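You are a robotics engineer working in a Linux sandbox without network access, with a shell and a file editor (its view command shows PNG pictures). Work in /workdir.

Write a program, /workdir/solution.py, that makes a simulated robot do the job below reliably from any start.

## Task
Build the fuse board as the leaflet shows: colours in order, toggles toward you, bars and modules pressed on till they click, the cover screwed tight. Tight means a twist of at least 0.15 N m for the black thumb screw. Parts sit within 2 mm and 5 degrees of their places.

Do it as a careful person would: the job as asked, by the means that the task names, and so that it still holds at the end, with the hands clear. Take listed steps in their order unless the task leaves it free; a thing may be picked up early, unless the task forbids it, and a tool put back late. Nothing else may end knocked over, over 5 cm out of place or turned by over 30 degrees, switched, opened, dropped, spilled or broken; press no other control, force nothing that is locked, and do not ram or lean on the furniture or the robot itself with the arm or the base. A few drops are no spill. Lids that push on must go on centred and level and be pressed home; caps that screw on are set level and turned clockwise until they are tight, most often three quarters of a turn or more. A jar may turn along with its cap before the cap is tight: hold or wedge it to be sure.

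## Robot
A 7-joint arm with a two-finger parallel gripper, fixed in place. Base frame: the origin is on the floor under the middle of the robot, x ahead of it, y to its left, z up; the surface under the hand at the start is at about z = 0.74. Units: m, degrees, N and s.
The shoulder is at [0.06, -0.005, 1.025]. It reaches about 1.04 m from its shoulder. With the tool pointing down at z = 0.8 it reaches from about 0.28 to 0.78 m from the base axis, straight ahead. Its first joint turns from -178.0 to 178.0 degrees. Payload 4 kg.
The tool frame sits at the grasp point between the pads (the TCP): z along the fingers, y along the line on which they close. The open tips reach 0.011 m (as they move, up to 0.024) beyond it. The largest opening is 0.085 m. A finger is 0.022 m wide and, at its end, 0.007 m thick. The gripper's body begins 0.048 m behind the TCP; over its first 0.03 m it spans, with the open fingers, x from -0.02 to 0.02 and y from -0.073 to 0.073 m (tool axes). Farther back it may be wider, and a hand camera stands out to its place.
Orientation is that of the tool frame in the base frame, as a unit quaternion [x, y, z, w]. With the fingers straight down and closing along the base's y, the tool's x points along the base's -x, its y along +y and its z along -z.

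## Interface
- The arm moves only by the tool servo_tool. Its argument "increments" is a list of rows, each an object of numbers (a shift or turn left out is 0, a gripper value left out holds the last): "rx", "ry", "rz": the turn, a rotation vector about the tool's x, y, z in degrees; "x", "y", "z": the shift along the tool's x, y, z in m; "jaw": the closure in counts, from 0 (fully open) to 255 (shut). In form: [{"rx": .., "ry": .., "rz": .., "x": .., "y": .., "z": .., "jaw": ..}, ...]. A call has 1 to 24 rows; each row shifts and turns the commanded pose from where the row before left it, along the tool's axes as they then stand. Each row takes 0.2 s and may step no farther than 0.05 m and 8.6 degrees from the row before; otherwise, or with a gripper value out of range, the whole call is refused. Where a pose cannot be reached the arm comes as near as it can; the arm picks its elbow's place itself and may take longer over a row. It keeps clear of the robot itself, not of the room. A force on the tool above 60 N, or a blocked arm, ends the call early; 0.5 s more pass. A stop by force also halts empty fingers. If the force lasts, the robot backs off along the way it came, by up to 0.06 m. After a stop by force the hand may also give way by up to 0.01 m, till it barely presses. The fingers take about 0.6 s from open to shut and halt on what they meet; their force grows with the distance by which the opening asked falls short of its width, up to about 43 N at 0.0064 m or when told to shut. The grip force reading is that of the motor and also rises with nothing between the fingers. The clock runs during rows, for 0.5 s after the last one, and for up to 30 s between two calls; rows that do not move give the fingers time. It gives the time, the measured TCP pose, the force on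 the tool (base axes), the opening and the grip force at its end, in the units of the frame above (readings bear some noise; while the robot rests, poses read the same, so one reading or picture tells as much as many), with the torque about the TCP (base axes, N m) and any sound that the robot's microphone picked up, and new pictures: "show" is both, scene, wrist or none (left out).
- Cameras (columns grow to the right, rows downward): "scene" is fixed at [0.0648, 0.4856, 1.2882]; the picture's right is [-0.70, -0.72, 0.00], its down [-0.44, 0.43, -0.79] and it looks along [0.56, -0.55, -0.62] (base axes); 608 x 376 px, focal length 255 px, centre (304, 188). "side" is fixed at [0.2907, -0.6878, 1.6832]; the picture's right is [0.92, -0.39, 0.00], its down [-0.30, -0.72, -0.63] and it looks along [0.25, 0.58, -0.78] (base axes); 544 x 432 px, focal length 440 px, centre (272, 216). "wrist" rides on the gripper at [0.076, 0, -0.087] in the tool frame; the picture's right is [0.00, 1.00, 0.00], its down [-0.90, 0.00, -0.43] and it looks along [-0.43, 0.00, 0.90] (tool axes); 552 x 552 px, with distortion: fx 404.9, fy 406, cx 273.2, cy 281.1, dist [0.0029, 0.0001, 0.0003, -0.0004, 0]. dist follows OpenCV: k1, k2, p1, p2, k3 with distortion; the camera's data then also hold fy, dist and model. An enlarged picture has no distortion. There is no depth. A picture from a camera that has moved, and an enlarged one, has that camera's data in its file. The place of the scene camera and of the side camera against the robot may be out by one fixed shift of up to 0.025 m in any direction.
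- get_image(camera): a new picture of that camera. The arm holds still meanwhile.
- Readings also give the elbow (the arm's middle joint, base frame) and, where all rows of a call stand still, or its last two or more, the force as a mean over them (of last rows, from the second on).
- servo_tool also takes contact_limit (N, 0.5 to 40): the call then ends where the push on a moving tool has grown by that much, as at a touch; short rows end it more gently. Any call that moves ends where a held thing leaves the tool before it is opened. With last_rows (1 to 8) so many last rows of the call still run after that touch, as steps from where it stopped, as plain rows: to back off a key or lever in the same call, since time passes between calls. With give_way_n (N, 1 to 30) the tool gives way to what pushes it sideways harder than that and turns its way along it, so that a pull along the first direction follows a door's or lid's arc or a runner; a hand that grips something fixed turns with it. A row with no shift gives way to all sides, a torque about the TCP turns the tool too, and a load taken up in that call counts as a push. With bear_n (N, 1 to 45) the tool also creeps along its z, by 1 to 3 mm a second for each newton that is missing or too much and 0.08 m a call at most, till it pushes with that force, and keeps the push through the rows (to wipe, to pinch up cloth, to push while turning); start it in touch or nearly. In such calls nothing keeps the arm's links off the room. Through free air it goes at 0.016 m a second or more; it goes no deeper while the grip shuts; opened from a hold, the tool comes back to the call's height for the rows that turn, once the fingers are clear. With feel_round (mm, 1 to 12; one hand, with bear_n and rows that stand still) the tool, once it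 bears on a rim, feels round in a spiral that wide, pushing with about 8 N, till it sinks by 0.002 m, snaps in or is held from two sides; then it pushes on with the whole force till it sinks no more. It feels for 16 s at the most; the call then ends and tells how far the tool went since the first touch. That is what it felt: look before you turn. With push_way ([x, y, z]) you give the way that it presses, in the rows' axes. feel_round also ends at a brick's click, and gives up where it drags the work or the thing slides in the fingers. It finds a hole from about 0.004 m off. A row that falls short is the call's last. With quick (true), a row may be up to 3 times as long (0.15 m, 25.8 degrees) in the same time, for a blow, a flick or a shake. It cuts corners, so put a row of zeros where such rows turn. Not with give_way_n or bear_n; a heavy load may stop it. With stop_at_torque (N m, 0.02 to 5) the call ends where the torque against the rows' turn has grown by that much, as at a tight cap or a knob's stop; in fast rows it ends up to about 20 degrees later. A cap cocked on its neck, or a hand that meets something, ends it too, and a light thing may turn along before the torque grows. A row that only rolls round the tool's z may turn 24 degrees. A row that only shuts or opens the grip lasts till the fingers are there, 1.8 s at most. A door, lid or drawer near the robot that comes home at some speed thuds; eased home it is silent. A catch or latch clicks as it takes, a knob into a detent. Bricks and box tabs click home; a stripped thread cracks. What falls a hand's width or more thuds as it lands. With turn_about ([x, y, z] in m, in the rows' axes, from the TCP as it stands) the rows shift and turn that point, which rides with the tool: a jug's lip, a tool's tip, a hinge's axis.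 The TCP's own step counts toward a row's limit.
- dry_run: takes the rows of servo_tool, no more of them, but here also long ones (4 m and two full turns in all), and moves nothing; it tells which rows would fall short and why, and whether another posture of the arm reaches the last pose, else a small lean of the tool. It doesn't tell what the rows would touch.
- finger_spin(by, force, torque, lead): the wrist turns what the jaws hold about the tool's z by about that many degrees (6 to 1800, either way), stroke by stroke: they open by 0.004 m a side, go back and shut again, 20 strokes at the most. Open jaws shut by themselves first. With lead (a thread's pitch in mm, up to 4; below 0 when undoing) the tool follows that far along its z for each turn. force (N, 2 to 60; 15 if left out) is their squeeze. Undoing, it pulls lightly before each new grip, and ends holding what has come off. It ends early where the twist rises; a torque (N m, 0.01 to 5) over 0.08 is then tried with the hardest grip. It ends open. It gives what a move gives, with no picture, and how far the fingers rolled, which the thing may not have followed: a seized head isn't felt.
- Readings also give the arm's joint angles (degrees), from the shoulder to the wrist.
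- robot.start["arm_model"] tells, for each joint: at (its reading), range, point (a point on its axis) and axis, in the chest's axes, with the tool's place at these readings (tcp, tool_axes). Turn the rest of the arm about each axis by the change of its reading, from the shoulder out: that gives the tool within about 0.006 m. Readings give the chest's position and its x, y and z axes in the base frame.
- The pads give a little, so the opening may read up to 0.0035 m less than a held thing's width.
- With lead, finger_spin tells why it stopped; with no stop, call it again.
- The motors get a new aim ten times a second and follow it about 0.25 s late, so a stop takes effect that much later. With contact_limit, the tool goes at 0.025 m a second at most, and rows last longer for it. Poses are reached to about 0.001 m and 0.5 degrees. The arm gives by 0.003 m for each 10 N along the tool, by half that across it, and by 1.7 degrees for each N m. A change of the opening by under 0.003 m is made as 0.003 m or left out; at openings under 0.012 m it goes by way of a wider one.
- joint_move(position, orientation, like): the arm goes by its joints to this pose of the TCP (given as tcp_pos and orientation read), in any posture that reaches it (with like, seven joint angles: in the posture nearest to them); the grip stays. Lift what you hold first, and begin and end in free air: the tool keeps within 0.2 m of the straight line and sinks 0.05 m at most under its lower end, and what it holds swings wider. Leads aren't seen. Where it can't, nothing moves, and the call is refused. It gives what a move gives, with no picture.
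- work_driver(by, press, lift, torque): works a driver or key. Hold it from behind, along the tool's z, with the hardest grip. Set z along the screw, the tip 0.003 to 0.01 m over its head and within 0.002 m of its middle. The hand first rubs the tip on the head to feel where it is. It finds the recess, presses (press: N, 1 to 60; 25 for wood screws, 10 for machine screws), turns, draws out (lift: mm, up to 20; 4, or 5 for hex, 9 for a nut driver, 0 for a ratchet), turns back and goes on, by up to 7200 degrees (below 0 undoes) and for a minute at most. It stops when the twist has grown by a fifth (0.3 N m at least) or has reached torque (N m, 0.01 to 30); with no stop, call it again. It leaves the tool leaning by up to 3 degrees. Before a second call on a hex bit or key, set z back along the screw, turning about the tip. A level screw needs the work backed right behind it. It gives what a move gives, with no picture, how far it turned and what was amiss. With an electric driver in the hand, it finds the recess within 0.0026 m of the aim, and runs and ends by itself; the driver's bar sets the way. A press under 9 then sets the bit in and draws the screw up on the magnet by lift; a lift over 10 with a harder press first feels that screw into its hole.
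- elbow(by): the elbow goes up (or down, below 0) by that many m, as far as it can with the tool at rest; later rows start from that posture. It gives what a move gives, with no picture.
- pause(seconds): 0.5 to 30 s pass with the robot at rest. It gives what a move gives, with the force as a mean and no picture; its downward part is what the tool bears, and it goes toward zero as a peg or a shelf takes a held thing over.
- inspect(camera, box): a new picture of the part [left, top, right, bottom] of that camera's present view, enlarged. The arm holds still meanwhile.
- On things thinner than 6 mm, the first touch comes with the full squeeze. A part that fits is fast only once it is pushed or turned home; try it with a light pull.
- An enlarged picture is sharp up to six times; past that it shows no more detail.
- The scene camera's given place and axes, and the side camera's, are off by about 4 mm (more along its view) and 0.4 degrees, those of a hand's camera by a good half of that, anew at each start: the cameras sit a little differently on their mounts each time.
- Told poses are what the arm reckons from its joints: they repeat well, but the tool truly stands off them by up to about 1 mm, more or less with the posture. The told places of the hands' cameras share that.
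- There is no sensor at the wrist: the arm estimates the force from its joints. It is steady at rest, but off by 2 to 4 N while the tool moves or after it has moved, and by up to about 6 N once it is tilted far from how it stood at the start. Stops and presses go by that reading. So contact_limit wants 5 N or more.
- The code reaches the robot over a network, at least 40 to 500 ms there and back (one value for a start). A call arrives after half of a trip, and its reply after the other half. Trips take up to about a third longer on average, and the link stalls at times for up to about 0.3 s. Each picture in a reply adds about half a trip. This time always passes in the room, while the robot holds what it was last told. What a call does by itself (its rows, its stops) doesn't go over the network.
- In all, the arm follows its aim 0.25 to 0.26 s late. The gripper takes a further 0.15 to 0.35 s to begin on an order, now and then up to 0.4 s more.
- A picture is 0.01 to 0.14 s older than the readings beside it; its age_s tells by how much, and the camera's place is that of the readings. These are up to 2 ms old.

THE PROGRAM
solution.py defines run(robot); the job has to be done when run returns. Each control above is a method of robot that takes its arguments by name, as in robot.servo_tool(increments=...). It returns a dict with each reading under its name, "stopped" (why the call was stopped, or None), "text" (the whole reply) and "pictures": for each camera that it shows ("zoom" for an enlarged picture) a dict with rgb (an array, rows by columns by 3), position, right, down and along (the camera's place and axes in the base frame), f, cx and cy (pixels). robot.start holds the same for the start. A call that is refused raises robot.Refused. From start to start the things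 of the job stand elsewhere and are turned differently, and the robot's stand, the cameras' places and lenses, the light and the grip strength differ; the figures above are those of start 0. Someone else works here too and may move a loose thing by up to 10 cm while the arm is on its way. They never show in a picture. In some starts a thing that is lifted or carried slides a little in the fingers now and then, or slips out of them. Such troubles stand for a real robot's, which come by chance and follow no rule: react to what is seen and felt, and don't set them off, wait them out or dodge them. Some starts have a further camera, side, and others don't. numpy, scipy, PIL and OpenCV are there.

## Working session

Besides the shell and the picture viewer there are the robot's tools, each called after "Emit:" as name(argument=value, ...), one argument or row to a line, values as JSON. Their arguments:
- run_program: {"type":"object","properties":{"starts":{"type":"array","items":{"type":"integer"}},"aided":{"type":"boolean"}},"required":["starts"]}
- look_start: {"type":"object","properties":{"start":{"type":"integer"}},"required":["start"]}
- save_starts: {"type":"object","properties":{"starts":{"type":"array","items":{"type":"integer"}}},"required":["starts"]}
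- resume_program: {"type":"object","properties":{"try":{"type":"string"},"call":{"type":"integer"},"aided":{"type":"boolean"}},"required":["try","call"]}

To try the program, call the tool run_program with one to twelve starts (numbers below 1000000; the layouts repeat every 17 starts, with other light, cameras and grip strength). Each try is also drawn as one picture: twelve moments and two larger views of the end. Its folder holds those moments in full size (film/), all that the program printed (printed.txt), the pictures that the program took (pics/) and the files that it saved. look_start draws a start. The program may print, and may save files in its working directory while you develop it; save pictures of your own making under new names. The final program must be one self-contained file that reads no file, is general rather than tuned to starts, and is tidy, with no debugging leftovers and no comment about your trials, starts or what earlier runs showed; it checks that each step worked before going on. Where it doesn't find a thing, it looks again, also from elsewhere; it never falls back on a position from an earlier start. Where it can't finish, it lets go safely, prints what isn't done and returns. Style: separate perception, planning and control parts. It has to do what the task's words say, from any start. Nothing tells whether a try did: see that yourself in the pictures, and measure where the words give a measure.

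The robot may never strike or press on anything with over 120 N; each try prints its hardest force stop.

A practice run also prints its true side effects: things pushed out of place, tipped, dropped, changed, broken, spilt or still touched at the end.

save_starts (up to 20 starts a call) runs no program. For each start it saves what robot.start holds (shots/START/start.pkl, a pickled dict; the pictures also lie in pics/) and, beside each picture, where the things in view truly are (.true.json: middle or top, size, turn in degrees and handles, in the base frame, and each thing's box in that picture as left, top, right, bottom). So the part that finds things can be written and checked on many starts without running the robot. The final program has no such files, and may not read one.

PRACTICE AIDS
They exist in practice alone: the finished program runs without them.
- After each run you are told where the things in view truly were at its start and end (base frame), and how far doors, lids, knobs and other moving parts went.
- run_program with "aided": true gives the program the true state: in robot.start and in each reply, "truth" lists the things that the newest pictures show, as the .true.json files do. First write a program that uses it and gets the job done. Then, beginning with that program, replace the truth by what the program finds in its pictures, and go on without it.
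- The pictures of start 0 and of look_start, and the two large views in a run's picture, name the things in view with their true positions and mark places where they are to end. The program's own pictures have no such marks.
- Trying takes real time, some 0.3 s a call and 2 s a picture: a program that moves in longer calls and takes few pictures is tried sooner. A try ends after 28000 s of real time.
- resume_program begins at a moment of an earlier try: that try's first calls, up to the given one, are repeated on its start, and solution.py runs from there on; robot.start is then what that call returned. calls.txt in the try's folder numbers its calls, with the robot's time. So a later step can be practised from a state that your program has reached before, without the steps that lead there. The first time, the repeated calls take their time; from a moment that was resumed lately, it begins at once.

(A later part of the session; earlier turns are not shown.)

```bash
cd /workdir && cat src/f_plan.py
```

```text
# ======================================================================================
# Planning: how things can be held
# ======================================================================================

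def pinches(kind):
    """Pairs of opposite faces to hold a thing by: the axis across them, their box in mm, and a cost."""
    half = kind.shape.corners[:, 0].max() / MM
    if kind in MODULES:
        return [(1, (half, 22.5, (42, 68)), 0), (0, (half, 22.5, (6, 68)), 0),
                (2, (half, (22.5, 39), (0, 42)), 0.6), (2, (half, (-39, -22.5), (0, 42)), 0.6)]
    if kind in BARS:
        return [(1, (20, 7, (1, 14)), 0), (1, (20, 3.65, (15, 21.6)), 0.3), (2, (16, 3, (0, 23.2)), 0.3),
                (0, (38.5, 3.65, (15, 21.6)), 0.3), (0, (42, 6.5, (0.5, 14.5)), 0.8)]
    return {BLANK: [(1, (half, 22.5, (42, 68)), 0), (0, (half, 22.5, (6, 68)), 0), (1, (half, 27, (6, 42)), 0.2),
                    (2, (half, 17, (6, 70)), 0.4)],
            ENTRY: [(0, (15, 7, (0, 25.7)), 0), (1, (15, 7, (0, 25.7)), 0), (2, (15, 7, (0, 25.7)), 0.2)],
            COMB: [(0, (15, 4.8, (7, 20)), 0), (1, (15, 4.8, (0, 20)), 0)],
            SCREW: [(0, (12.7, 4, (5.8, 15.7)), 0)],
            COVER: [(1, (40, (18, 32), (36.6, 52.6)), 0), (1, (50, (-84, -45.3), (14, 36.6)), 0.5)],
            CASE: [(1, (30, (RAIL_Y - 17.5, RAIL_Y + 17.5), (22, 30.5)), 0)]}[kind]


def rests(kind):
    """The turns in which a thing stays put on the mat."""
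    upright, on_faces, on_sides = [np.eye(3)], [turn(X, 90), turn(X, -90)], [turn(Y, 90), turn(Y, -90)]
    if kind in MODULES or kind is BLANK:
        return upright + on_sides
    if kind is ENTRY:
        return upright + on_faces + on_sides
    if kind is SCREW:
        return upright + [turn(X, 66), turn(X, 90)]
    return upright if kind in (COVER, CASE) else on_faces


class Grips:
    """Ways to hold a thing: tool poses in the thing's frame, the widths held, and how poor each is."""

    def __init__(self, frames, widths, costs):
        self.frames, self.widths, self.costs = np.asarray(frames), np.asarray(widths), np.asarray(costs)

    def __len__(self):
        return len(self.costs)

    def __getitem__(self, chosen):
        chosen = np.atleast_1d(chosen)
        return Grips(self.frames[chosen], self.widths[chosen], self.costs[chosen])


def pinch_grips(kind, axis, box, cost):
    """The grips on one pair of faces, from all round and at several depths."""
    ranges = np.array([(-r, r) if np.isscalar(r) else r for r in box], float) * MM
    width, across = ranges[axis, 1] - ranges[axis, 0], np.eye(3)[axis]
    ticks = [[low / 2 + high / 2] if k == axis else np.arange(low + MM / 2, high, MM) for k, (low, high) in enumerate(ranges)]
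    face = np.stack(np.meshgrid(*ticks), -1).reshape(-1, 3)
    centre, weight = face.mean(0), kind.shape.filling.mean(0)
    heavy = kind in (CASE, COVER)
    rows = []
    for angle in range(0, 360, 15):
        ahead = turn(across, angle) @ np.eye(3)[axis - 1]
        side = np.cross(across, ahead)
        depths, offsets = (face - centre) @ ahead, (face - centre) @ side
        for offset in np.array((0, 2.5, -2.5, 5, -5, 8, -8, 12, -12, 17, -17)) * MM:
            beside = abs(offsets - offset) < PAD_HALF_WIDTH
            if not beside.any():
                continue
            for tip in depths[beside].min() + np.array((4.5, 6, 8, 10, 12.5, 15.5, 19, 23, 28)) * MM:
                held = beside & (depths < tip)
                area = held.sum()
                if area < 14 or tip > depths[beside].max() + 6 * MM:
                    continue
                lever = weight - face[held].mean(0)
                lever = abs(lever @ side) * (4 if heavy else 1) + 0.3 * abs(lever @ ahead)
                poor = (cost + 3 * math.exp(-area / 40) + math.exp(-area / 200) + lever / 0.04
                        + 0.6 * (offsets[held].mean() - offset) ** 2 / PAD_HALF_WIDTH ** 2)
                point = centre + offset * side + (tip - tip_reach(width)) * ahead
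                rows += [(pose(point, np.c_[s * side, s * across, ahead]), round(width, 4), poor) for s in SIDES]
    return Grips(*zip(*rows))


@functools.lru_cache(maxsize=None)
def grips_of(kind):
    """All grips in which nothing of the hand but its pads touches the thing."""
    rows = []
    for pinch in pinches(kind):
        grips = pinch_grips(kind, *pinch)
        width = grips.widths[0]
        room = hand_boxes(width + 1.2 * MM).clearance(grips.frames, kind.shape.boxes, 2 * MM)
        grips = grips[room > 0.5 * MM]
        if kind.round:
            grips = grips[grips.costs < grips.costs.min() + 0.9]
        for twin in kind.symmetries[:12:2] if kind.round else [np.eye(4)]:
            rows += zip(twin @ grips.frames, grips.widths, grips.costs)
    return Grips(*zip(*rows))


# ======================================================================================
# Planning: routes through free air
# ======================================================================================

ARM_AXIS = np.array((0.06, 0.0, 0.0))
CAMERA_AWAY = np.diag([1.0, -1, -1])
TABLE_BOX = Boxes(np.array([(0.6, 0, TABLE_Z - 0.1)]), np.eye(3)[None], np.array([(1, 1.5, 0.1)]))
CRUISE_Z = TABLE_Z + 0.115


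def polar(tool):
    """A tool pose as bearing, radius, height, lean and roll; the roll's seam is where the wrist's is."""
    place = tool[:3, 3] - ARM_AXIS
    bearing = math.atan2(place[1], place[0])
    rotation = turn(Z, -math.degrees(bearing)) @ tool[:3, :3]
    swing = unit(np.cross(-Z, rotation[:, 2])) * math.radians(lean(tool))
    roll = CAMERA_AWAY @ Rotation.from_rotvec(-swing).as_matrix() @ rotation
    return np.r_[bearing, math.hypot(*place[:2]), place[2], swing[:2], math.atan2(roll[1, 0], roll[0, 0])]


def unpolar(values):
    values = np.atleast_2d(values)
    bearing = Rotation.from_rotvec(values[:, :1] * Z).as_matrix()
    tools = np.tile(np.eye(4), (len(values), 1, 1))
    tools[:, :3, :3] = (bearing @ Rotation.from_rotvec(np.c_[values[:, 3:5], np.zeros(len(values))]).as_matrix()
                        @ CAMERA_AWAY @ Rotation.from_rotvec(values[:, 5:] * Z).as_matrix())
    tools[:, :3, 3] = bearing[:, :, 0] * values[:, 1:2] + values[:, 2:3] * Z + ARM_AXIS
    return tools


def sweep(start, goal, shift, angle, eased=False):
    """Tool poses from one to the other, round the arm's axis, in steps of about this size at most."""
    first, change = polar(start), polar(goal) - polar(start)
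    length = np.linalg.norm(change[:3] * (max(first[1], first[1] + change[1]), 1, 1))
    turning = math.degrees(np.linalg.norm(change[3:5]) + abs(change[5] - change[0]) + 0.3 * abs(change[0]))
    count = max(1, math.ceil(max(length / shift, turning / angle)))
    steps = np.r_[0.35, 0.7, np.ones(count - 1), 0.6, 0.25] if eased else np.ones(count)
    return unpolar(first + np.outer(np.cumsum(steps) / steps.sum(), change))


def backed(tools, distance):
    return tools @ pose((0, 0, -distance))


class Hold:
    """A thing in the hand: its pose in the tool frame, the width held, and where it was taken from."""

    def __init__(self, thing, frame, width):
        self.thing, self.frame, self.width, self.origin = thing, frame, width, thing.frame

    @property
    def grip(self):
        return Grips([inverse(self.frame)], [self.width], [0.0])

    @property
    def boxes(self):
        return self.thing.shape.boxes.at(self.frame)


class Router:
    """Finds ways on which the hand, and what it holds, keeps clear of all known things."""

    def __init__(self, arm, scene):
        self.arm, self.scene = arm, scene

    def obstacles(self, *left_out):
        return self.scene.obstacles(*left_out) + TABLE_BOX

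    def via(self, tool, height, radius):
        """The pose above a tool pose, drawn in to a radius and as far as the arm's reach asks."""
        values = np.tile(polar(tool), (12, 1))
        values[:, 2] = max(height, tool[2, 3])
        values[:, 1] = min(radius, values[0, 1]) - 0.012 * np.arange(12)
        tools = unpolar(values)
        return tools[np.isfinite(self.arm.strain(tools)).argmax()]

    def route(self, start, goal, opening, hold=None, low=False):
        """The corners of a clear way, or None. Long ways keep above all things, unless `low`."""
        boxes = hand_boxes(round(opening, 3)) + (hold.boxes if hold else Boxes.none())
        obstacles = self.obstacles(hold and hold.thing)
        ends = boxes.clearance([start, goal], obstacles)
        far = np.linalg.norm(start[:2, 3] - goal[:2, 3]) > 0.1 and not low
        hanging = max(tool[2, 3] - boxes.at(tool).lowest() for tool in (start, goal))
        base = max(start[2, 3], goal[2, 3], CRUISE_Z + hanging if far else 0)
        direct = [[goal]] if not far or min(start[2, 3], goal[2, 3]) > CRUISE_Z + hanging else []
        detours = ([self.via(tool, base + lift, r) for tool, r in ((start, 1), (start, radius), (goal, radius), (goal, 1))] + [goal]
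                   for lift in (0, 0.015, 0.03, 0.05, 0.08, 0.12, 0.17) for radius in (1, 0.55, 0.44, 0.38, 0.32))
        for way in itertools.chain(direct, detours):
            corners = [start]
            for corner in way:
                if not np.allclose(corner, corners[-1], atol=3e-4):
                    corners.append(corner)
            if len(corners) == 1:
                return [goal]
            tools = np.concatenate([sweep(a, b, 0.008, 3) for a, b in zip(corners, corners[1:])])
            away = np.linalg.norm(tools[:, None, :3, 3] - np.array([start, goal])[:, :3, 3], axis=2)
            wanted = np.minimum((ends - 1.5 * MM + 0.1 * away).min(1), 0.012)
            if (boxes.clearance(tools, obstacles) >= wanted).all() and self._in_reach(tools[away.min(1) > 0.03]):
                return corners[1:]
        return None

    def _in_reach(self, tools):
        return not len(tools) or np.isfinite(self.arm.strain(tools[::3])).mean() > 0.85

    def viewpoints(self, thing, mount, start, count, before=()):
        """Tool poses from which the camera sees a thing well, from sides that differ."""
        middle, distance = thing.middle, 0.165 + 0.8 * thing.shape.radius
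        tools, sides = [], []
        for slant, azimuth in [(0, 0)] + list(itertools.product((18, 33, 48), range(0, 360, 30))):
            side = turn(Z, azimuth) @ turn(Y, slant) @ Z
            swing = turn(turn(Z, azimuth) @ Y, slant) @ turn(Z, heading(middle))
            for roll in (0, 45, -45, 90, -90, 125, -125):
                camera = pose(middle + distance * side, swing @ turn(Z, roll) @ np.c_[-Y, -X, -Z] @ turn(X, -7))
                tools.append(camera @ inverse(mount))
                sides.append(side)
        tools, sides = np.array(tools), np.array(sides)
        costs = self.arm.strain(tools) + (lean(tools) / 60) ** 2
        usable = np.isfinite(costs) & (lean(tools) < 68)
        tools, sides, costs = tools[usable], sides[usable], costs[usable]
        costs[hand_boxes(FULL_OPENING).clearance(tools, self.obstacles(), 0.03) < 0.022] = np.inf
        probes = carry(thing.frame, thing.shape.filling[:40])
        for side in np.unique(sides, axis=0):
            costs[(sides == side).all(1)] += 4 * self.scene.hidden(middle + distance * side, probes, thing).mean()
        chosen, taken = [], [unit(eye - middle) for eye in before]
        values = np.array([polar(tool) for tool in tools]).reshape(-1, 6)
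        while len(chosen) < count and np.isfinite(costs).any():
            travel = abs(values - polar(chosen[-1] if chosen else start)) @ (0.5, 1, 1, 0.15, 0.15, 0.35)
            alike = sum(np.exp(-(np.degrees(np.arccos(np.clip(sides @ side, -1, 1))) / 38) ** 2) for side in taken)
            k = (costs + travel + 3 * alike + 0.8 * (sides[:, 2] > 0.9)).argmin()
            chosen.append(tools[k])
            taken.append(sides[k])
            costs[k] = np.inf
        return chosen


# ======================================================================================
# Planning: from where a thing lies to its seat, by way of the mat if it has to be turned
# ======================================================================================

REGRASP_COST = 2.5
MOST_LEAN = 63
LEAST_GAP = 2.5 * MM
ASKEW = (0, 6, -6, 12, -12, 20, -20, 35, -35, 60, -60, 90, -90)


def opened(width, gap_per_side):
    return round(min(width + 2 * gap_per_side, FULL_OPENING), 4)


def crowding(room):
    """The cost of passing something this closely."""
    return np.where(room > 0.4 * MM, 1.5 * np.exp(-room / (1.5 * MM)), np.inf)


class Planner:
    """Chooses grips, and places to set things down."""

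    def __init__(self, router):
        self.router, self.arm, self.scene = router, router.arm, router.scene

    def hand_costs(self, frame, grips, obstacles, rise=0.03):
        """What each grip costs on a thing at this pose, where the hand comes or goes along its own
        axis, and rises or sinks with the thing."""
        tools = frame @ grips.frames
        costs = np.where(lean(tools) < MOST_LEAN, 0.7 * (lean(tools) / 45) ** 2, np.inf)
        live = np.flatnonzero(np.isfinite(costs))
        costs[live] += np.maximum(self.arm.strain(tools[live]), self.arm.strain(raised(tools[live], 0.02)))
        for width in np.unique(grips.widths):
            room = np.full(len(grips), 0.008)
            wide = opened(width, LEAST_GAP)
            for opening, poses in [(width, tools), (wide, tools), (wide, backed(tools, 0.012)), (wide, backed(tools, 0.035)),
                                   (width, raised(tools, rise / 2)), (width, raised(tools, rise))]:
                live = np.flatnonzero(np.isfinite(costs) & (grips.widths == width) & (room > 0))
                room[live] = np.minimum(room[live], hand_boxes(opening).clearance(poses[live], obstacles, 0.008))
            costs += np.where(grips.widths == width, crowding(room), 0)
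        return costs

    def seat_costs(self, thing, grips, seat):
        """For each grip, the cost of seating the thing with it, and which twin of the seat suits it."""
        twins, obstacles = seat.base.frame @ np.array(seat.twins()), self.router.obstacles(thing)
        costs = np.array([self.hand_costs(twin, grips, obstacles) for twin in twins])
        costs += seat.upright * (lean(twins[0] @ grips.frames) / 45) ** 2
        return costs.min(0), costs.argmin(0)

    def stands(self, kind):
        """Seats in which a thing that cannot stand by itself may wait to be taken another way."""
        tray = self.scene.module_tray
        return [comb_stand(tray)] if kind is COMB and tray.frame is not None else []

    def rest_costs(self, thing, grips):
        """For each way to rest on the bare mat, and then for each stand, the cost of each grip."""
        rows = []
        for rotation in rests(thing.kind):
            tools = lying(thing.kind, rotation, (0.5, 0)) @ grips.frames
            room = np.zeros(len(grips))
            for width in np.unique(grips.widths):
                live = (grips.widths == width) & (lean(tools) < MOST_LEAN)
                room[live] = np.minimum(*(hand_boxes(opening).clearance(tools[live], TABLE_BOX, 0.008)
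                                          for opening in (width, opened(width, LEAST_GAP))))
            rows.append(crowding(room - 0.5 * MM) + 0.7 * (lean(tools) / 45) ** 2 + 2 * (lean(tools) > 50))
        return np.array(rows + [self.seat_costs(thing, grips, stand)[0] for stand in self.stands(thing.kind)])

    def outlook(self, thing, seat):
        """The cost of getting to the seat: from each rest by each grip, and from each grip in the hand."""
        grips = grips_of(thing.kind)
        seating, resting = self.seat_costs(thing, grips, seat)[0], self.rest_costs(thing, grips)
        from_hand = seating
        for _ in range(4):
            from_rest = grips.costs + resting + from_hand
            from_hand = np.minimum(seating, (resting + REGRASP_COST + from_rest.min(1)[:, None]).min(0))
        return from_rest, from_hand

    def choose_grip(self, thing, onward, shunned=()):
        """The grip whose own cost and `onward` cost are least, or None. Tool poses that have failed are shunned."""
        grips = grips_of(thing.kind)
        costs = grips.costs + onward
        live = np.flatnonzero(np.isfinite(costs))
        costs[live] += self.hand_costs(thing.frame, grips[live], self.router.obstacles(thing))
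        tools = thing.frame @ grips.frames
        for tool in shunned:
            alike = np.einsum("nij,ij->n", tools[:, :3, :3], tool[:3, :3]) > 2.96
            costs += 1.5 * (alike & (np.linalg.norm(tools[:, :3, 3] - tool[:3, 3], axis=1) < 0.03))
        return grips[costs.argmin()] if np.isfinite(costs).any() else None

    def blocker(self, thing, seat):
        """A loose part that is in the way of all routes of a thing to its seat, or None."""
        places = [thing.middle] + [stand.frame[:3, 3] for stand in self.stands(thing.kind)]
        distances = {part: np.linalg.norm(part.middle - places, axis=1).min() for part in self.scene.loose(thing)}
        frames = {part: part.frame for part in sorted(distances, key=distances.get)[:4] if distances[part] < 0.2}
        try:
            for part in frames:
                part.frame = None
                if self.choose_grip(thing, self.outlook(thing, seat)[1]) is not None:
                    return part
        finally:
            for part, frame in frames.items():
                part.frame = frame
        return None

    def widest(self, tool, width, thing):
        """How far the fingers may open round a thing without coming near others."""
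        tools, obstacles = [backed(tool, distance) for distance in (0, 0.012, 0.035)], self.router.obstacles(thing)
        openings = [opened(width, gap_mm * MM) for gap_mm in (LEAST_GAP / MM, 4, 6, 8)]
        rooms = [hand_boxes(opening).clearance(tools, obstacles, 3 * MM).min() for opening in openings]
        return max(opening for opening, room in zip(openings, rooms) if room >= rooms[0] - 0.2 * MM)

    def destination(self, hold, seat, from_rest):
        """Where to take a held thing: a seat and the pose on its base, or None and a pose on the mat."""
        thing, turns = hold.thing, rests(hold.thing.kind)
        costs = np.r_[self.rest_costs(thing, hold.grip)[:, 0] + REGRASP_COST + from_rest.min(1) + 0.5,
                      self.seat_costs(thing, hold.grip, seat)[0]]
        for k in np.argsort(costs)[:np.isfinite(costs).sum()]:
            if k >= len(turns):
                chosen = (self.stands(thing.kind) + [seat])[k - len(turns)]
                return chosen, chosen.twins()[self.seat_costs(thing, hold.grip, chosen)[1][0]]
            frame = self.rest_place(hold, turns[k], from_rest[k])
            if frame is not None:
                return None, frame
        return None, self.any_rest(hold)

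    def any_rest(self, hold):
        """A place on the mat for a held thing, at worst where it was taken from."""
        places = (self.rest_place(hold, rotation) for rotation in rests(hold.thing.kind) + [hold.origin[:3, :3]])
        return next((frame for frame in places if frame is not None), hold.origin)

    def rest_place(self, hold, rotation, onward=None):
        """A free place and heading at which to set a thing down, so that it can be taken up again."""
        kind, obstacles = hold.thing.kind, self.router.obstacles(hold.thing)
        spots = area_grid(0.04, ((0.32, 0.70), (-0.52, 0.53))).reshape(-1, 3)
        spots = spots[self.scene.table.holds(spots[:, :2], 0.6 * kind.shape.radius + 0.04)]
        post = Boxes(np.array([(0, 0, 0.06)]), np.eye(3)[None], np.array([(0.001, 0.001, 0.058)]))
        free = post.clearance([pose(spot) for spot in spots], self.scene.obstacles(hold.thing), 0.3) - 0.6 * kind.shape.radius
        spot_costs = 2 * np.exp(-free / 0.04) + 1.5 * np.linalg.norm(spots[:, :2] - (0.46, 0), axis=1)
        best = np.argsort(spot_costs)[:24]
        frames = np.array([lying(kind, turn(Z, yaw) @ rotation, spots[k]) for k in best for yaw in range(0, 360, 20)])
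        costs = np.repeat(spot_costs[best], 18)
        costs[kind.shape.outline.clearance(frames, self.scene.obstacles(hold.thing)) < 0.012] = np.inf
        following = [] if onward is None else [grips_of(kind)[onward.argmin()]]
        for grip in [hold.grip] + following:
            each = Grips(frames @ grip.frames[0], np.repeat(grip.widths, len(frames)), costs)
            turned_round = Grips(each.frames @ turned(Z, 180), each.widths, costs)
            options = [each] if grip not in following else [each, turned_round]
            costs = costs + np.min([self.hand_costs(np.eye(4), option, obstacles) for option in options], axis=0)
        return frames[costs.argmin()] if np.isfinite(costs).any() else None

    def case_place(self):
        """The pose in which the case faces the robot best within easy reach; None if it stands as well now."""
        case = self.scene.case
        spots = area_grid(0.01, ((0.42, 0.62), (-0.25, 0.15))).reshape(-1, 3)
        spots = spots[self.scene.table.holds(spots[:, :2], 0.11)]
        frames = np.array([pose(spot, rotation) for rotation in (turn(Z, -90 + askew) for askew in ASKEW) for spot in spots])
        room = case.shape.outline.clearance(frames, self.scene.obstacles(case), 0.03)
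        frames, room = np.r_[[case.frame], frames[room > 6 * MM]], np.r_[0.03, room[room > 6 * MM]]
        loose = sum(np.exp(-case.shape.outline.clearance(frames, part.shape.outline.at(part.frame), 0.12) / 0.025)
                    for part in self.scene.loose())
        askew = np.degrees(np.arccos(np.clip(frames[:, 0, 1], -1, 1)))
        costs = (((frames[:, 0, 3] - 0.52) / 0.06) ** 2 + (frames[:, 1, 3] / 0.3) ** 2 + askew / 8
                 + 4 * np.exp(-room / 0.006) + 2 * loose)
        return frames[costs.argmin()] if costs.min() < costs[0] - 1.2 else None

    def pressing_pose(self, thing, seat):
        """The tool pose in which the shut fingers lie on top of a part that is home, or None."""
        top = {BLANK: (0, 0, 70), COMB: (0, -4, 20)}.get(thing.kind, (0, 9, 70) if thing.kind in MODULES else (0, 0, 23.2))
        tools = np.array([seat.frame @ shift_mm(*top) @ pose(tip_reach(0) * Z, CAMERA_AWAY) @ turned(Z, roll)
                          for roll in (0, 90, 180, 270)])
        costs = self.arm.strain(tools) + crowding(hand_boxes(0.0).clearance(
            raised(tools, 2 * MM), self.router.obstacles(thing), 0.008))
        return tools[costs.argmin()] if np.isfinite(costs).any() else None

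    def stroke(self, screw, axis, height):
        """How to turn a screw that stands so high over home: the tool pose, and the rolls free from it."""
        rolls, obstacles, strokes = np.arange(-240, 241, 4), self.router.obstacles(screw), []
        for depth in (10 * MM, 6.5 * MM):
            tool = axis @ pose((0, 0, KNOB_TOP + height - depth + tip_reach(KNOB_WIDTH)), CAMERA_AWAY)
            tools = np.array([tool @ turned(Z, roll) for roll in rolls])
            wrist = np.degrees(polar(tool)[5]) + rolls
            free = ((hand_boxes(opened(KNOB_WIDTH, 3.5 * MM)).clearance(tools, obstacles) > 0.8 * MM)
                    & (abs(wrist) < 125) & np.isfinite(self.arm.strain(tools)))
            runs = ndimage.label(free)[0]
            strokes += [(tool, rolls[runs == run].min(), rolls[runs == run].max()) for run in range(1, runs.max() + 1)]
        return max(strokes, key=lambda stroke: stroke[2] - stroke[1], default=None)


def lying(kind, rotation, spot):
    """The pose of a thing turned so, with its middle over a spot of the mat and touching it."""
    place = np.r_[spot[:2], TABLE_Z] - rotation @ kind.shape.middle * (1, 1, 0)
    return pose(place - Z * (kind.shape.hull @ rotation[2]).min(), rotation)
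```

```bash
cd /workdir && cat src/g_control.py; cat dev/hooks.py dev/ed.py dev/lib.py dev/t_plan.py
```

```text
# ======================================================================================
# Control: the hand and its camera
# ======================================================================================

JAW_STEP = 0.334 * MM
MOST_ROWS = 24


class Setback(Exception):
    """Something did not go as planned; the step may be tried again."""


class Slid(Setback):
    """The held thing has moved so far in the fingers that its way has to be planned afresh."""


class Hand:
    """Moves the tool by poses, and keeps the latest readings."""

    def __init__(self, robot):
        self.robot, self.hold, self.clicks = robot, None, 0
        self._note(robot.start)
        self.aim = self.tool

    def _note(self, reply):
        self.tool = pose(reply["tcp_pos"], Rotation.from_quat(reply["orientation"]).as_matrix())
        self.opening, self.stopped = reply["gripper_width"], reply.get("stopped")
        self.clicks += any(word in str(reply.get("heard")) for word in ("snap", "click"))
        if self.hold:
            self.hold.thing.frame = self.tool @ self.hold.frame

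    def _call(self, control, **arguments):
        try:
            self._note(control(**arguments))
        except self.robot.Refused as refusal:
            self.aim = self.tool
            raise Setback(f"the robot refused a move ({refusal})") from refusal
        if self.stopped:
            self.aim = self.tool
        if self.hold and self.opening < self.hold.width - 5.5 * MM:
            self.hold.thing.lose()
            self.hold = None
            raise Setback("it slipped out of the fingers")
        return not self.stopped

    def servo(self, tools, opening=None, **options):
        """Steps through commanded poses; False if the arm was stopped."""
        for first in range(0, len(tools), MOST_ROWS):
            rows = []
            for tool in tools[first:first + MOST_ROWS]:
                step = twist(inverse(self.aim) @ tool)
                rows.append(dict(zip(("x", "y", "z", "rx", "ry", "rz"), np.r_[step[:3], np.degrees(step[3:])].tolist())))
                self.aim = tool
            if opening is not None:
                rows[0]["jaw"] = int(np.clip(round((FULL_OPENING - opening) / JAW_STEP), 0, 255))
            if not self._call(self.robot.servo_tool, increments=rows, **options):
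                return False
        return True

    def anchor(self):
        """In free air the commanded pose is close to the measured one; True if it was thought to be."""
        distance, angle = gap(self.aim, self.tool)
        if distance > 2 * MM or angle > 1:
            self.aim = self.tool
        return self.aim is not self.tool

    def line(self, goal, step=0.015, **options):
        """Goes straight to a commanded pose."""
        start = self.aim
        change = twist(inverse(start) @ goal)
        count = math.ceil(max(np.linalg.norm(change[:3]) / step, np.linalg.norm(change[3:]) / 0.1, 1e-3))
        return self.servo([start @ untwist(change * (k + 1) / count) for k in range(count)], **options)

    def lower(self, distance, limit, step=0.004):
        """Goes down until something pushes back; True if nothing did."""
        return self.line(raised(self.aim, -distance), step, contact_limit=limit)

    def bear(self, force, rows=8, **options):
        """Pushes straight down with a force."""
        self.servo([self.aim] * rows, bear_n=force, push_way=(-self.tool[2, :3]).tolist(), **options)
        self.aim = self.tool

    def steer(self, goal, stages, limit=8.0):
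        """Goes to a goal in stages, each of which takes out some of the error that the last one left."""
        way = goal[:3, 3] - self.tool[:3, 3]
        offset = np.eye(4)
        for k in range(1, stages + 1):
            mark = pose(way * (k / stages - 1)) @ goal
            if not self.line(mark @ offset, 0.004, contact_limit=limit):
                return False
            offset = untwist(0.6 * twist(inverse(self.tool) @ mark)) @ offset
        return True

    def follow(self, corners, opening=None, pace=1.0):
        """Travels by way of the corners of a route; False if it did not get to the last one."""
        starts = [self.aim] + corners[:-1]
        tools = np.concatenate([sweep(a, b, 0.034 * pace, 7.5 * pace, eased=True) for a, b in zip(starts, corners)])
        if not self.servo(tools, opening):
            return False
        if not self.anchor() and gap(self.tool, corners[-1])[0] < 0.02:
            self.line(corners[-1], 0.008)
            self.anchor()
        distance, angle = gap(self.tool, corners[-1])
        return distance < 4 * MM and angle < 2.5

    def jump(self, goal, joints):
        """Goes by the joints, which also sets the arm's posture."""
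        self.aim = goal
        self._call(self.robot.joint_move, position=goal[:3, 3].tolist(), like=joints.tolist(),
                   orientation=Rotation.from_matrix(goal[:3, :3]).as_quat().tolist())

    def roll(self, angle, **options):
        """Turns about the tool's axis."""
        count = max(1, math.ceil(abs(angle) / 23))
        return self.servo([self.aim @ turned(Z, angle * (k + 1) / count) for k in range(count)], **options)

    def twist_tight(self, angle, torque):
        """Turns what is between the fingers by an angle at most; True if it held against the torque."""
        self._call(self.robot.finger_spin, by=float(angle), force=20, torque=torque, lead=THREAD_PITCH / MM)
        self.aim = self.tool
        return "torque asked" in str(self.stopped)

    def set_opening(self, opening):
        self.servo([self.aim], opening)


class Camera:
    """Takes enlarged pictures with the hand's camera, and corrects its told place."""

    def __init__(self, hand):
        self.hand, self.correction, self.gains = hand, np.eye(4), 1.0
        self.lens = hand.robot.start["pictures"]["wrist"]
        self.told_mount, self.mounts = inverse(hand.tool) @ self.told(self.lens), []

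    @staticmethod
    def told(data):
        left, _, right = np.linalg.svd(np.c_[data["right"], data["down"], data["along"]])
        return pose(data["position"], left @ right)

    @property
    def mount(self):
        return self.told_mount @ self.correction

    def snap(self, target=None, radius=None):
        """A picture of the whole view, or of so much of it as shows a sphere round the target."""
        size = len(self.lens["rgb"])
        middle, half = np.full(2, size / 2), size // 2
        if target is not None:
            local = carry(inverse(self.hand.tool @ self.mount), target)
            middle = local[:2] / max(local[2], 0.02) * self.lens["f"] + (self.lens["cx"], self.lens["cy"])
            half = int(np.clip(radius / max(local[2], 0.02) * self.lens["f"], size / 10, size // 2))
        left, top = (int(value) for value in np.clip(middle - half, 0, size - 2 * half))
        data = self.hand.robot.inspect(camera="wrist", box=[left, top, left + 2 * half, top + 2 * half])["pictures"]["zoom"]
        told = self.told(data)
        self.mounts.append(twist(inverse(self.hand.tool) @ told))
        self.told_mount = untwist(np.median(self.mounts[:15], 0))
        return Picture(np.ascontiguousarray(data["rgb"]), told @ self.correction, data["f"], (data["cx"] - 0.5, data["cy"] - 0.5),
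                       told @ inverse(self.told_mount), self.hand.opening, self.gains)


# ---------------------------------------------------------------- dev hooks
import pickle,sys,time,traceback,os,warnings; warnings.simplefilter("ignore")
cv2.setNumThreads(1)
np.set_printoptions(precision=1,suppress=True,linewidth=200)
LOG=open('log.txt','w',buffering=1); DEV=dict(calls=0,ref=None,t=0,npic=0,b=None,sb=0)
KN={'stopped','text','time','tcp_pos','orientation','wrist_force','moment','gripper_width','grip_force','joint angles','elbow','chest position','chest axes','pictures','mean force',"joints allow a turn about the tool's z of",'truth'}
_print=print
def log(*a): _print(*a,file=LOG)
def print(*a):
    log('!!',f"#{DEV['calls']}",*a); DEV['sb']+=1
    if not a[0].startswith('Could'): _print(a[0][:80],DEV['sb']-1,'setbacks')
def six(T): t=twist(T); return np.r_[t[:3]*1000,np.degrees(t[3:])].round(1)
def ypr(T): return None if T is None else np.r_[T[:3,3]*1000,Rotation.from_matrix(T[:3,:3]).as_euler('ZYX',degrees=True)].round(1)
class Spy:
    def __init__(s,r): s._r=r; s.start=r.start; s.Refused=r.Refused
    def __getattr__(s,n):
        f=getattr(s._r,n)
        def g(**k):
            DEV['calls']+=1
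            try: r=f(**k)
            except s.Refused as e: log('   REFUSED',n,e); raise
            DEV['last']=r
            if n=='inspect': DEV['npic']+=1; return r
            DEV['t']=r.get('time')
            if 'tcp_pos' not in r: log('   ',n,r.get('text')); return r
            T=pose(r['tcp_pos'],Rotation.from_quat(r['orientation']).as_matrix()); b=DEV['b']
            e=six(inverse(b.hand.aim)@T) if b else 0
            rel='' if DEV['ref'] is None or b.scene.case.frame is None else 'rel'+str(np.r_[b.scene.case.frame[:3,:3].T@(T-DEV['ref'])[:3,3]*1000].round(1))
            st=(r['stopped'] or ''); st='TOUCH' if 'changed by as much' in st else 'TORQUE' if 'torque grew' in st else st and 'STOP:'+st[:200]
            log(f"   #{DEV['calls']} {r['time']:.0f}s {n[:2]}{len(k.get('increments',[]))}",' '.join(f'{a[:4]}={v}' for a,v in k.items() if a not in('increments','position','orientation','like','push_way')),(T[:3,3]*1000).round(1),f'e{np.linalg.norm(e[:3]):.1f}/{np.linalg.norm(e[3:]):.1f}',rel,'F',np.array(r['wrist_force']),f"w{r['gripper_width']*1000:.1f}",('q'+str(np.round(r['joint angles']).astype(int))) if len(k)<2 or n!='servo_tool' else '',st,{a:v for a,v in r.items() if a not in KN and not a.startswith('stopped in')} or '')
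            return r
        return g
def fs(f): return 'None' if f is None else f'{ypr(f.frame)} sight{f.sight:.1f} agr{f.agreement:.2f} new{f.news:.2f} sup{f.support:.2f} mk{f.marked:.2f}'
def hook(cls,name,before=None,after=None):
    f=getattr(cls,name)
    def g(self,*a,**k):
        if before: before(self,*a,**k)
        r=f(self,*a,**k)
        if after: after(self,r,*a,**k)
        return r
    setattr(cls,name,g)
def state(b): return dict(frames=[t.frame for t in b.scene.things],seats=[None if t.seat is None else b.seats.index(t.seat) for t in b.scene.things],table=b.scene.table.planes,corr=b.camera.correction,gains=b.camera.gains,aim=b.hand.aim,start={k:v for k,v in DEV['start'].items() if k!='pictures'},lens={k:v for k,v in b.camera.lens.items() if k!='rgb'},mount=b.camera.told_mount,step=DEV.get('step'))
def dump(b): pickle.dump(state(b),open(f"state{DEV['calls']}.pkl",'wb'))
def keep(b,p,*a,**k):
    os.makedirs('p',exist_ok=True); p.n=DEV['calls']; sc=DEV['b'].scene; h=DEV['b'].hand.hold
    pickle.dump(dict(png=cv2.imencode('.png',p.rgb,[cv2.IMWRITE_PNG_COMPRESSION,1])[1],args=(p.frame,p.focal,p.centre,p.tool,p.opening,p.gains),frames=[t.frame for t in sc.things],table=sc.table.planes,hold=h and (sc.things.index(h.thing),h.frame,h.width)),open(f"p/{p.n}.pkl",'wb'))
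def step(b,name,*a):
    DEV['ref']=None; DEV['step']=DEV.get('step',-1)+1; log(f"== {DEV['step']} {name} call {DEV['calls']} t {DEV['t']} cpu {time.process_time():.0f} pics {DEV['npic']}"); dump(b)
hook(Camera,'snap',None,keep)
hook(Builder,'persist',step)
hook(Worker,'survey',None,lambda b,r,*a,**k:[log('  S',t.kind.name,ypr(t.frame)) for t in b.scene.things]+[log('corr',six(b.camera.correction))])
hook(Scene,'refine',None,lambda s,r,t,p:log(' refine',t.kind.name,[getattr(q,"n",0) for q in p],ypr(t.frame),'->',fs(r)))
def _r0(s,*a): DEV['fr']=[t.frame for t in s.things]
hook(Scene,'review',_r0,lambda s,r,p,a:log(' review',[getattr(q,"n",0) for q in p],[(t.kind.name,ypr(t.frame)) for t,f in zip(s.things,DEV['fr']) if f is None or t.frame is None or not np.allclose(f,t.frame)]))
hook(Worker,'pick',lambda b,t,g,*a:(DEV.update(ref=None),log(' pick',t.kind.name,ypr(g.frames[0]),f'w{g.widths[0]*1000:.0f} c{g.costs[0]:.1f} lean{lean(t.frame@g.frames[0]):.0f}')))
hook(Scene,'in_hand',None,lambda s,r,h,p:log(' hold',DEV['calls'],'None' if r is None else f'{six(inverse(p.tool)@r.as_seen_in(p)@inverse(h.frame))} sup{r.support:.2f} agr{r.agreement:.2f}'))
hook(Worker,'put_down',lambda b,f,*a,**k:log(' put_down',ypr(f),f'lean{lean(f@inverse(b.hand.hold.frame)):.0f}'))
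_F=Fit.__init__
def _fi(s,*a,**k): _F(s,*a,**k); DEV['fit2']=DEV.get('fit'); DEV['fit']=(s.sight,s.agreement,s.support)
Fit.__init__=_fi
def lf(k='fit'): return 'sight%.2f agr%.2f sup%.2f'%DEV[k]
def _lu(b,r,seat,place):
    DEV['ref']=r; log(' line_up',six(inverse(seat.base.frame@place)@r@b.hand.hold.frame),f'lean{lean(r):.0f}',lf())
hook(Builder,'line_up',None,_lu)
hook(Worker,'last_look',None,lambda b,r,*a:log(' last_look',DEV['calls'],r is not None,lf()))
hook(Builder,'glance',None,lambda b,r,t,s:log(' glance',DEV['calls'],None if r is None else six(inverse(s.place)@t.kind.nearest(r,s.place)),lf('fit2'),lf()))
hook(Worker,'stretch',lambda *a:log(' stretch'))
hook(Planner,'blocker',None,lambda s,r,*a:log(' blocker',r and r.kind.name))
def restore(robot,path):
    s=pickle.load(open(path,'rb')); robot.start=dict(s['start'],**{k:v for k,v in robot.start.items() if k!='pictures'}); robot.start['pictures']={'wrist':dict(s['lens'],rgb=np.zeros((552,552,3),np.uint8))}
    DEV['start']=robot.start; b=DEV['b']=Builder(robot); b.camera.correction,b.camera.gains,b.camera.told_mount,b.hand.aim=s['corr'],s['gains'],s['mount'],s['aim']
    b.camera.mounts=[twist(s['mount'])]*15; b.scene.table=Table([(0,0),(0,1),(1,0)]); b.scene.table.planes=s['table']
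    for t,f,z in zip(b.scene.things,s['frames'],s['seats']):
        t.frame=f
        if z is not None: t.settle(b.seats[z],inverse(b.scene.case.frame)@f)
    DEV['calls']=int(path.split('state')[-1][:-4]); DEV['step']=s['step']-1; return b
def go_on(robot,path,count=99):
    b=restore(robot,path); k=DEV['step']
    for name,st in b.steps()[k:k+count]:
        if not b.persist(name,st): _print('failed',name); break
main=run
def run(robot):
    robot=Spy(robot); DEV['start']=robot.start
    try: main(robot)
    except Exception: log(traceback.format_exc()); _print(traceback.format_exc()[-200:])
    import resource; log('END calls',DEV['calls'],'t',DEV['t'],'cpu',round(time.process_time()),'pics',DEV['npic'],'MB',resource.getrusage(0).ru_maxrss//1024)
hook(Builder,'__init__',None,lambda b,r,*a:DEV.update(b=b))
def sub(p,a,b,cnt=1):
    s=open(p).read(); assert a in s,(p,a); open(p,'w').write(s.replace(a,b,cnt))
def between(p,a,b,new):
    s=open(p).read(); i=s.index(a); j=s.index(b,i) if b else len(s); open(p,'w').write(s[:i]+new+s[j:])
G,B,A,V,E,F,C,H=['/workdir/src/'+n+'.py' for n in 'a_geometry b_parts c_arm d_vision e_scene f_plan g_control h_job'.split()]
import sys,glob,time,pickle,os; sys.path.insert(0,'/workdir/dev')
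os.environ['OMP_NUM_THREADS']=os.environ['OPENBLAS_NUM_THREADS']='1'
for _f in sorted(glob.glob('/workdir/src/*.py')): exec(compile(open(_f).read(),_f,'exec'))
from mont import load,mont
cv2.setNumThreads(1)
np.set_printoptions(precision=2,suppress=True,linewidth=170)
def told(p):
    U,_,W=np.linalg.svd(np.c_[p['right'],p['down'],p['along']]); return pose(p['position'],U@W)
def mount(S): return untwist(np.mean([twist(inverse(p['tool'])@told(p)) for p in S if 'tool' in p],0))
def pic(p,M,C=np.eye(4),gains=1.0): return Picture(p['rgb'],told(p)@C,p['f'],(p['cx']-.5,p['cy']-.5),told(p)@inverse(M),p['width'],gains)
def overlay(p,items,sc=1,view=None,im=None):
    im=cv2.resize(p.rgb if im is None else im,None,fx=sc,fy=sc,interpolation=cv2.INTER_CUBIC)
    for k,T in items:
        i,_=visible_edges(k.shape,carry(inverse(T),p.eye)); P=carry(T,k.shape.edge_points[i])
        if view is not None: P=P[view.in_sight(P)[1]]
        for u in (p.project(P)[0]+.5)*sc-.5:
            if abs(u).max()<5000: cv2.circle(im,tuple((u*16).round().astype(int)),12,(255,0,255),-1,cv2.LINE_AA,4)
    return im
def shade_im(p): return cv2.resize(np.array([v[0] for v in SHADES.values()],np.uint8)[p.shades],None,fx=2,fy=2,interpolation=cv2.INTER_NEAREST)
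def ypr(T): return np.r_[T[:3,3]*1000,Rotation.from_matrix(T[:3,:3]).as_euler('ZYX',degrees=True)].round(1)
def getp(run,n):
    d=pickle.load(open(glob.glob(f'/workdir/runs/{run}*/p/{n}.pkl')[0],'rb')); p=Picture(cv2.imdecode(d['png'],1),*d['args']); sc=Scene()
    for t,f in zip(sc.things,d['frames']): t.frame=f
    sc.table=Table([(0,0),(0,1),(1,0)]); sc.table.planes=d['table']; p.d=d; return p,sc
def getstate(run,n):
    s=pickle.load(open(glob.glob(f'/workdir/runs/{run}*/state{n}.pkl')[0],'rb')); sc=Scene(); seats=leaflet_seats(sc.case)
    sc.table=Table([(0,0),(0,1),(1,0)]); sc.table.planes=s['table']
    for t,f,z in zip(sc.things,s['frames'],s['seats']):
        t.frame=f
        if z is not None: t.settle(seats[z],inverse(sc.case.frame)@f)
    arm=Arm(s['start']); R=Router(arm,sc); return s,sc,seats,Planner(R)
exec(open('/workdir/dev/lib.py').read())
def scene(st):
    sc=Scene(); F=pickle.load(open(f'/workdir/dev/frames/frames{st}.pkl','rb'))
    for t,f in zip(sc.things,F):
        t.frame=f
        if t.kind is SCREW and f is not None:
            t.frame=f@shift_mm(0,0,-4.3)
            if f[2,2]<-0.5: t.frame=pose((*f[:2,3],0.7533))
    sc.table=Table([(0.26,-0.7),(0.26,0.55),(1,0.55),(1,-0.7)]); return sc
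def desc(T): v=polar(T); return f'r{v[1]:.2f} l{lean(T):.0f} o{math.degrees(v[5]):.0f}'
if __name__=='__main__':
  start=pickle.load(open('/workdir/shots/0/start.pkl','rb')); arm=Arm(start)
  for st in eval(sys.argv[1]):
    sc=scene(st); ro=Router(arm,sc); pl=Planner(ro); t0=time.time()
    pc=pl.case_place(); print(st%17,'case',ypr(sc.case.frame)[[0,1,3]],'->',pc is not None and ypr(pc)[[0,1,3]],round(time.time()-t0,1)); sc.case.frame=sc.case.frame if pc is None else pc
    for seat in leaflet_seats(sc.case):
        if seat.kind is MODULES[0]:
            pc=pl.case_place()
            if pc is not None: print('  again',ypr(pc)[[0,1,3]]); sc.case.frame=pc
        th=next(t for t in sc.things if t.kind is seat.kind and not t.seat); line=''; t0=time.time(); n=0
        if th.frame is None: th.seat=seat; continue
        line=f'{th.kind.name[:9]} {(th.middle[:2]*1000).round().astype(int)} t{angle_between(th.frame[:3,2],Z):.0f}: '
        fr,fh=pl.outlook(th,seat); odd=False
        for n in range(5):
            g=pl.choose_grip(th,fh)
            if g is None:
                bl=pl.blocker(th,seat)
                if bl is None: line+='NO GRIP'; n=9; break
                g=pl.choose_grip(bl,pl.rest_costs(bl,grips_of(bl.kind)).min(0)); bl.frame=pl.any_rest(Hold(bl,inverse(g.frames[0]),g.widths[0])); line+=f'(aside {bl.kind.name}) '; fr,fh=pl.outlook(th,seat); continue
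            line+=f'[w{g.widths[0]*1000:.0f} c{g.costs[0]:.1f} {desc(th.frame@g.frames[0])}'
            h=Hold(th,inverse(g.frames[0]),g.widths[0]); s,f=pl.destination(h,seat,fr)
            if f is None: line+='NO DEST'; n=9; break
            if s: f=s.base.frame@f
            line+=f' > {"seat" if s is seat else "stand" if s else "mat"} {desc(f@g.frames[0])}] '; th.frame=f
            if s is seat: odd=lean(f@g.frames[0])>20; break
        th.settle(seat,seat.place)
        want=sys.argv[2] if len(sys.argv)>2 else None
        if (want and (want=='all' or any(w in th.kind.name for w in want.split(',')) and (n>0 or odd))) or n>2: print('   ',line,round(time.time()-t0,1))
```

```bash
cd /workdir && sed -n 1,260p src/h_job.py
```

```text
# ======================================================================================
# Control: going, looking and handling
# ======================================================================================

STAND_OFF = 0.035


class Worker:
    """Looks for things, takes them up and sets them down."""

    def __init__(self, robot):
        self.hand, self.arm, self.scene = Hand(robot), Arm(robot.start), Scene()
        self.camera, self.router = Camera(self.hand), Router(self.arm, self.scene)
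        self.planner = Planner(self.router)
        self.sweeps = 0

    # ---- going

    def travel(self, goal, opening=None, tolerance=0.0):
        """Goes by a clear way; if the arm falls short, it takes up a fresh posture and tries once more."""
        hand = self.hand
        heavy = bool(hand.hold) and hand.hold.thing.kind is CASE
        for last in (heavy, True):
            corners = self.router.route(hand.aim, goal, max(hand.opening, opening or 0), hand.hold, low=heavy)
            if corners is None:
                raise Setback("there is no clear way")
            if hand.follow(corners, opening, 0.5 if heavy else 1.0) or gap(hand.tool, goal)[0] < tolerance:
                return
            if hand.stopped or last:
                raise Setback(hand.stopped or "the arm fell short")
            self.stretch(goal)

    def stretch(self, toward):
        """Rises well clear of everything, and brings the arm into its easiest posture there."""
        self.withdraw()
        bearing, *_, roll = polar(toward)
        rest = unpolar([bearing, 0.42, 1.06, 0, 0, np.clip(roll, -1.6, 1.6)])[0]
        self.hand.follow([self.router.via(self.hand.aim, 1.0, 0.5), rest])
        self.hand.jump(rest, self.arm.postures(rest)[0][0])

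    def withdraw(self):
        """Rises until the hand, and what it holds, is above all things on the table."""
        hand = self.hand
        boxes = hand_boxes(FULL_OPENING) + (hand.hold.boxes if hand.hold else Boxes.none())
        rise = CRUISE_Z - boxes.at(hand.aim).lowest()
        if rise > 0:
            first = raised(hand.aim, min(rise, 0.02))
            hand.follow([first, self.router.via(first, hand.aim[2, 3] + rise + MM, 1)])
        hand.anchor()

    def overhead(self, bearing, radius, height, slant):
        """The tool pose that has the camera at this place, looking down and outward by the slant."""
        camera = pose(turn(Z, bearing) @ (radius, 0, height) + ARM_AXIS, turn(Z, bearing) @ turn(Y, -slant) @ np.c_[-Y, -X, -Z])
        return camera @ inverse(self.camera.mount)

    # ---- looking

    def sweep_table(self):
        """Pictures of the whole table, taken from other places each time."""
        hand = self.hand
        side = 1 if hand.tool[1, 3] > 0 else -1
        aside, inward = ((0, 0), (11, 0.05), (-11, 0.1))[self.sweeps % 3]
        self.sweeps += 1
        stations = ([(side * bearing + aside, 0.44 - inward / 2, 1.17, 3) for bearing in (45, 22, 0, -22, -45)]
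                    + [(side * bearing + aside, 0.69 - inward, 1.15, 150 * inward) for bearing in (-42, -21, 0, 21, 42)]
                    + [(aside, 0.56, 1.17, 26)])
        first = self.overhead(*stations[0])
        hand.jump(first, self.arm.postures(first)[0][0])
        pictures = []
        for station in stations:
            hand.follow([self.overhead(*station)], FULL_OPENING)
            pictures.append(self.camera.snap())
        return pictures

    def survey(self):
        """Gets to know the camera and the table, and takes stock of what is on it."""
        camera, scene = self.camera, self.scene
        pictures = self.sweep_table()
        camera.gains = colour_gains(pictures)
        self.calibrate()
        pictures = [Picture(p.rgb, p.frame @ camera.correction, p.focal, p.centre, p.tool, p.opening, camera.gains) for p in pictures]
        grid, bare = mat_map(pictures[:-1])
        scene.table = Table(grid[bare][:, :2])
        scene.take_stock(pictures)
        if scene.missing(scene.things):
            scene.review(pictures + self.sweep_table(), SEARCH_AREA)

    def calibrate(self):
        """Finds the camera's true place from the finger pads."""
        for bearing in (0, 25, -25):
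            self.hand.follow(list(unpolar([math.radians(bearing), 0.36, 0.95, 0, 0, 0])), 0.045)
            self.hand.set_opening(0.045)
            correction = camera_correction(self.camera.snap(carry(self.hand.tool, (0, 0, 0.005)), 0.04))
            if correction is not None:
                self.camera.correction = correction
                return

    def look_at(self, thing, count, before=()):
        """Close pictures of a thing from sides that differ, also from those of earlier pictures."""
        pictures = []
        for tool in self.router.viewpoints(thing, self.camera.mount, self.hand.aim, count, [p.eye for p in before]):
            self.travel(tool, FULL_OPENING, tolerance=0.03)
            pictures.append(self.camera.snap(thing.middle, thing.shape.radius + 0.018))
        return pictures

    def look_for(self, thing):
        """Looks round where a thing was last seen, and then over the whole table."""
        if thing.last_seen is not None:
            spot, pictures = Thing(SPOT, pose((*thing.last_seen[:2], TABLE_Z))), []
            thing.last_seen = None
            for reach in (0.14, 0.24):
                pictures += self.look_at(spot, 3, pictures)
                self.scene.review(pictures, around(spot.middle, reach))
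                if any(t.kind is thing.kind and t.seat is None for t in self.scene.others()):
                    return
        self.stretch(self.hand.aim)
        self.scene.review(self.sweep_table(), SEARCH_AREA)

    def examine(self, thing, count=2):
        """Finds a thing's pose from close pictures, with more of them if in doubt; returns the pictures."""
        pictures = []
        for more in (count, 2):
            pictures += self.look_at(thing, more, pictures)
            fit = self.scene.refine(thing, pictures)
            if plausible(fit, 0.55) and thing.kind.gap(fit.frame, thing.frame)[1] < 15:
                break
        if fit is None:
            thing.lose()
            raise Setback("it is not where it was")
        thing.frame = fit.frame
        self.scene.touch_up(pictures, thing)
        return pictures

    def check_hold(self, radius=0.0):
        """Finds how the held thing sits in the fingers now; returns the picture."""
        hold = self.hand.hold
        thing, before = hold.thing, hold.frame
        picture = self.camera.snap(thing.middle, max(thing.shape.radius + 0.012, radius))
        fit = self.scene.in_hand(hold, picture)
        if fit is None:
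            raise Setback("it does not sit in the fingers as it should")
        thing.frame = fit.as_seen_in(picture)
        hold.frame = inverse(picture.tool) @ thing.frame
        distance, angle = gap(inverse(before), inverse(hold.frame))
        if distance > 3.5 * MM or angle > 6:
            raise Slid("it slid in the fingers")
        return picture

    # ---- handling

    def last_look(self, thing, pictures):
        """From just above a thing: its pose as seen from there, or None if it does not seem to be there."""
        picture = self.camera.snap(thing.middle, thing.shape.radius + 0.012)
        views = self.scene.views(pictures + [picture], thing)
        fit = Fit(thing.kind, thing.frame, views, FREE / 4)
        alone = Fit(thing.kind, fit.as_seen_in(picture), views[-1:], NESTED / 4, reaches=(0.8, 0.5))
        if alone.sight > 0.15 and (alone.support < 0.33 or alone.agreement < 0.3):
            return None
        thing.frame = fit.frame
        return fit.as_seen_in(picture)

    def pick(self, thing, grip, pictures):
        """Takes a thing by a grip, and lifts it a little."""
        hand, frame, width = self.hand, grip.frames[0], grip.widths[0]
        opening = self.planner.widest(thing.frame @ frame, width, thing)
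        self.travel(backed(thing.frame @ frame, STAND_OFF), opening)
        seen = self.last_look(thing, pictures)
        if seen is None:
            before = thing.frame
            self.withdraw()
            self.examine(thing)
            if gap(before, thing.frame, thing.shape.middle)[0] > 2 * MM or thing.kind.gap(before, thing.frame)[1] > 4:
                raise Setback("it has been moved")
            seen = before
            self.travel(backed(seen @ frame, STAND_OFF), opening)
        tool = seen @ frame
        there = self.scoop(tool) if opening - width < 3 * MM else self.reach(tool)
        if there:
            hand.set_opening(max(width - 8 * MM, 0))
        if not there or not -4 * MM < hand.opening - width < 2.5 * MM:
            self.back_off(opening)
            raise Setback("the fingers did not get hold of it")
        held = inverse(hand.tool) @ seen
        held[1, 3] = inverse(frame)[1, 3]
        hand.hold = Hold(thing, held, width)
        if thing.kind is CASE:
            hand.line(raised(hand.aim, 0.012), 0.006)
        elif not hand.line(raised(hand.aim, 0.03), 0.005, contact_limit=20):
            self.let_go()
            raise Setback("it is caught on something")

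    def reach(self, tool):
        """Brings the open fingers down round a thing; False if something kept them from it."""
        hand = self.hand
        hand.line(backed(tool, 0.026), 0.005, contact_limit=12)
        return hand.steer(tool, 2) or gap(hand.tool, tool)[0] < 2 * MM or hand.steer(tool, 1, 10)

    def scoop(self, tool):
        """Gets the fingers round a thing that barely fits: one finger goes down beside it and pushes it along."""
        hand = self.hand
        pivot = pose((0, FULL_OPENING / 2, tip_reach(FULL_OPENING)))

        def canted(aside, angle):
            return tool @ pose((0, aside, 0)) @ pivot @ turned(X, angle) @ inverse(pivot)

        hand.line(backed(canted(3 * MM, 10), 0.025), 0.005)
        if not hand.steer(canted(3 * MM, 10), 2) and gap(hand.tool, canted(3 * MM, 10))[0] > 2.5 * MM:
            return False
        offset = hand.aim @ inverse(canted(3 * MM, 10))
        steps = [(1, 10), (-1, 10), (-2.5, 10), (-3, 8), (-3.5, 6), (-4, 4), (-4.5, 2), (-5, 0)]
        hand.servo([offset @ canted(aside * MM, angle) for aside, angle in steps], contact_limit=10)
        return gap(hand.tool, tool)[1] < 3.5

    def put_down(self, frame, check=True):
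        """Lowers the held thing to a pose until it touches, and lets go."""
        hand, hold = self.hand, self.hand.hold
        height = 0.012 if hold.thing.kind is CASE else 0.03
        self.travel(raised(frame @ inverse(hold.frame), height))
        if check:
            self.check_hold()
        tool = frame @ inverse(hold.frame)
        if hand.line(raised(tool, 4 * MM), 0.004, contact_limit=10):
            hand.lower(0.011, 6, 0.8 * MM)
        if check and hand.tool[2, 3] - tool[2, 3] > 6 * MM:
            self.scene.strays.append(Thing(hold.thing.kind, frame))
            raise Setback("something is in the way")
        self.let_go()

    def let_go(self):
        hand, hold = self.hand, self.hand.hold
        hand.hold = None
        self.back_off(self.planner.widest(hand.tool, hold.width, hold.thing))

    def back_off(self, opening):
        self.hand.set_opening(opening)
        self.hand.line(backed(self.hand.aim, STAND_OFF), 0.01)
        self.hand.anchor()
        self.withdraw()

    def get_clear(self):
        """After a setback: sets down what is held, and brings the hand into free air."""
        hand = self.hand
        for _ in range(3):
            with contextlib.suppress(Setback):
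                self.withdraw()
                if hand.hold:
                    self.put_down(self.planner.any_rest(hand.hold), check=False)
                return
        with contextlib.suppress(Setback):
            if hand.hold:
                hand.lower(hand.hold.thing.boxes.lowest() - TABLE_Z + 5 * MM, 6)
                self.let_go()


# ======================================================================================
# The job
# ======================================================================================
```

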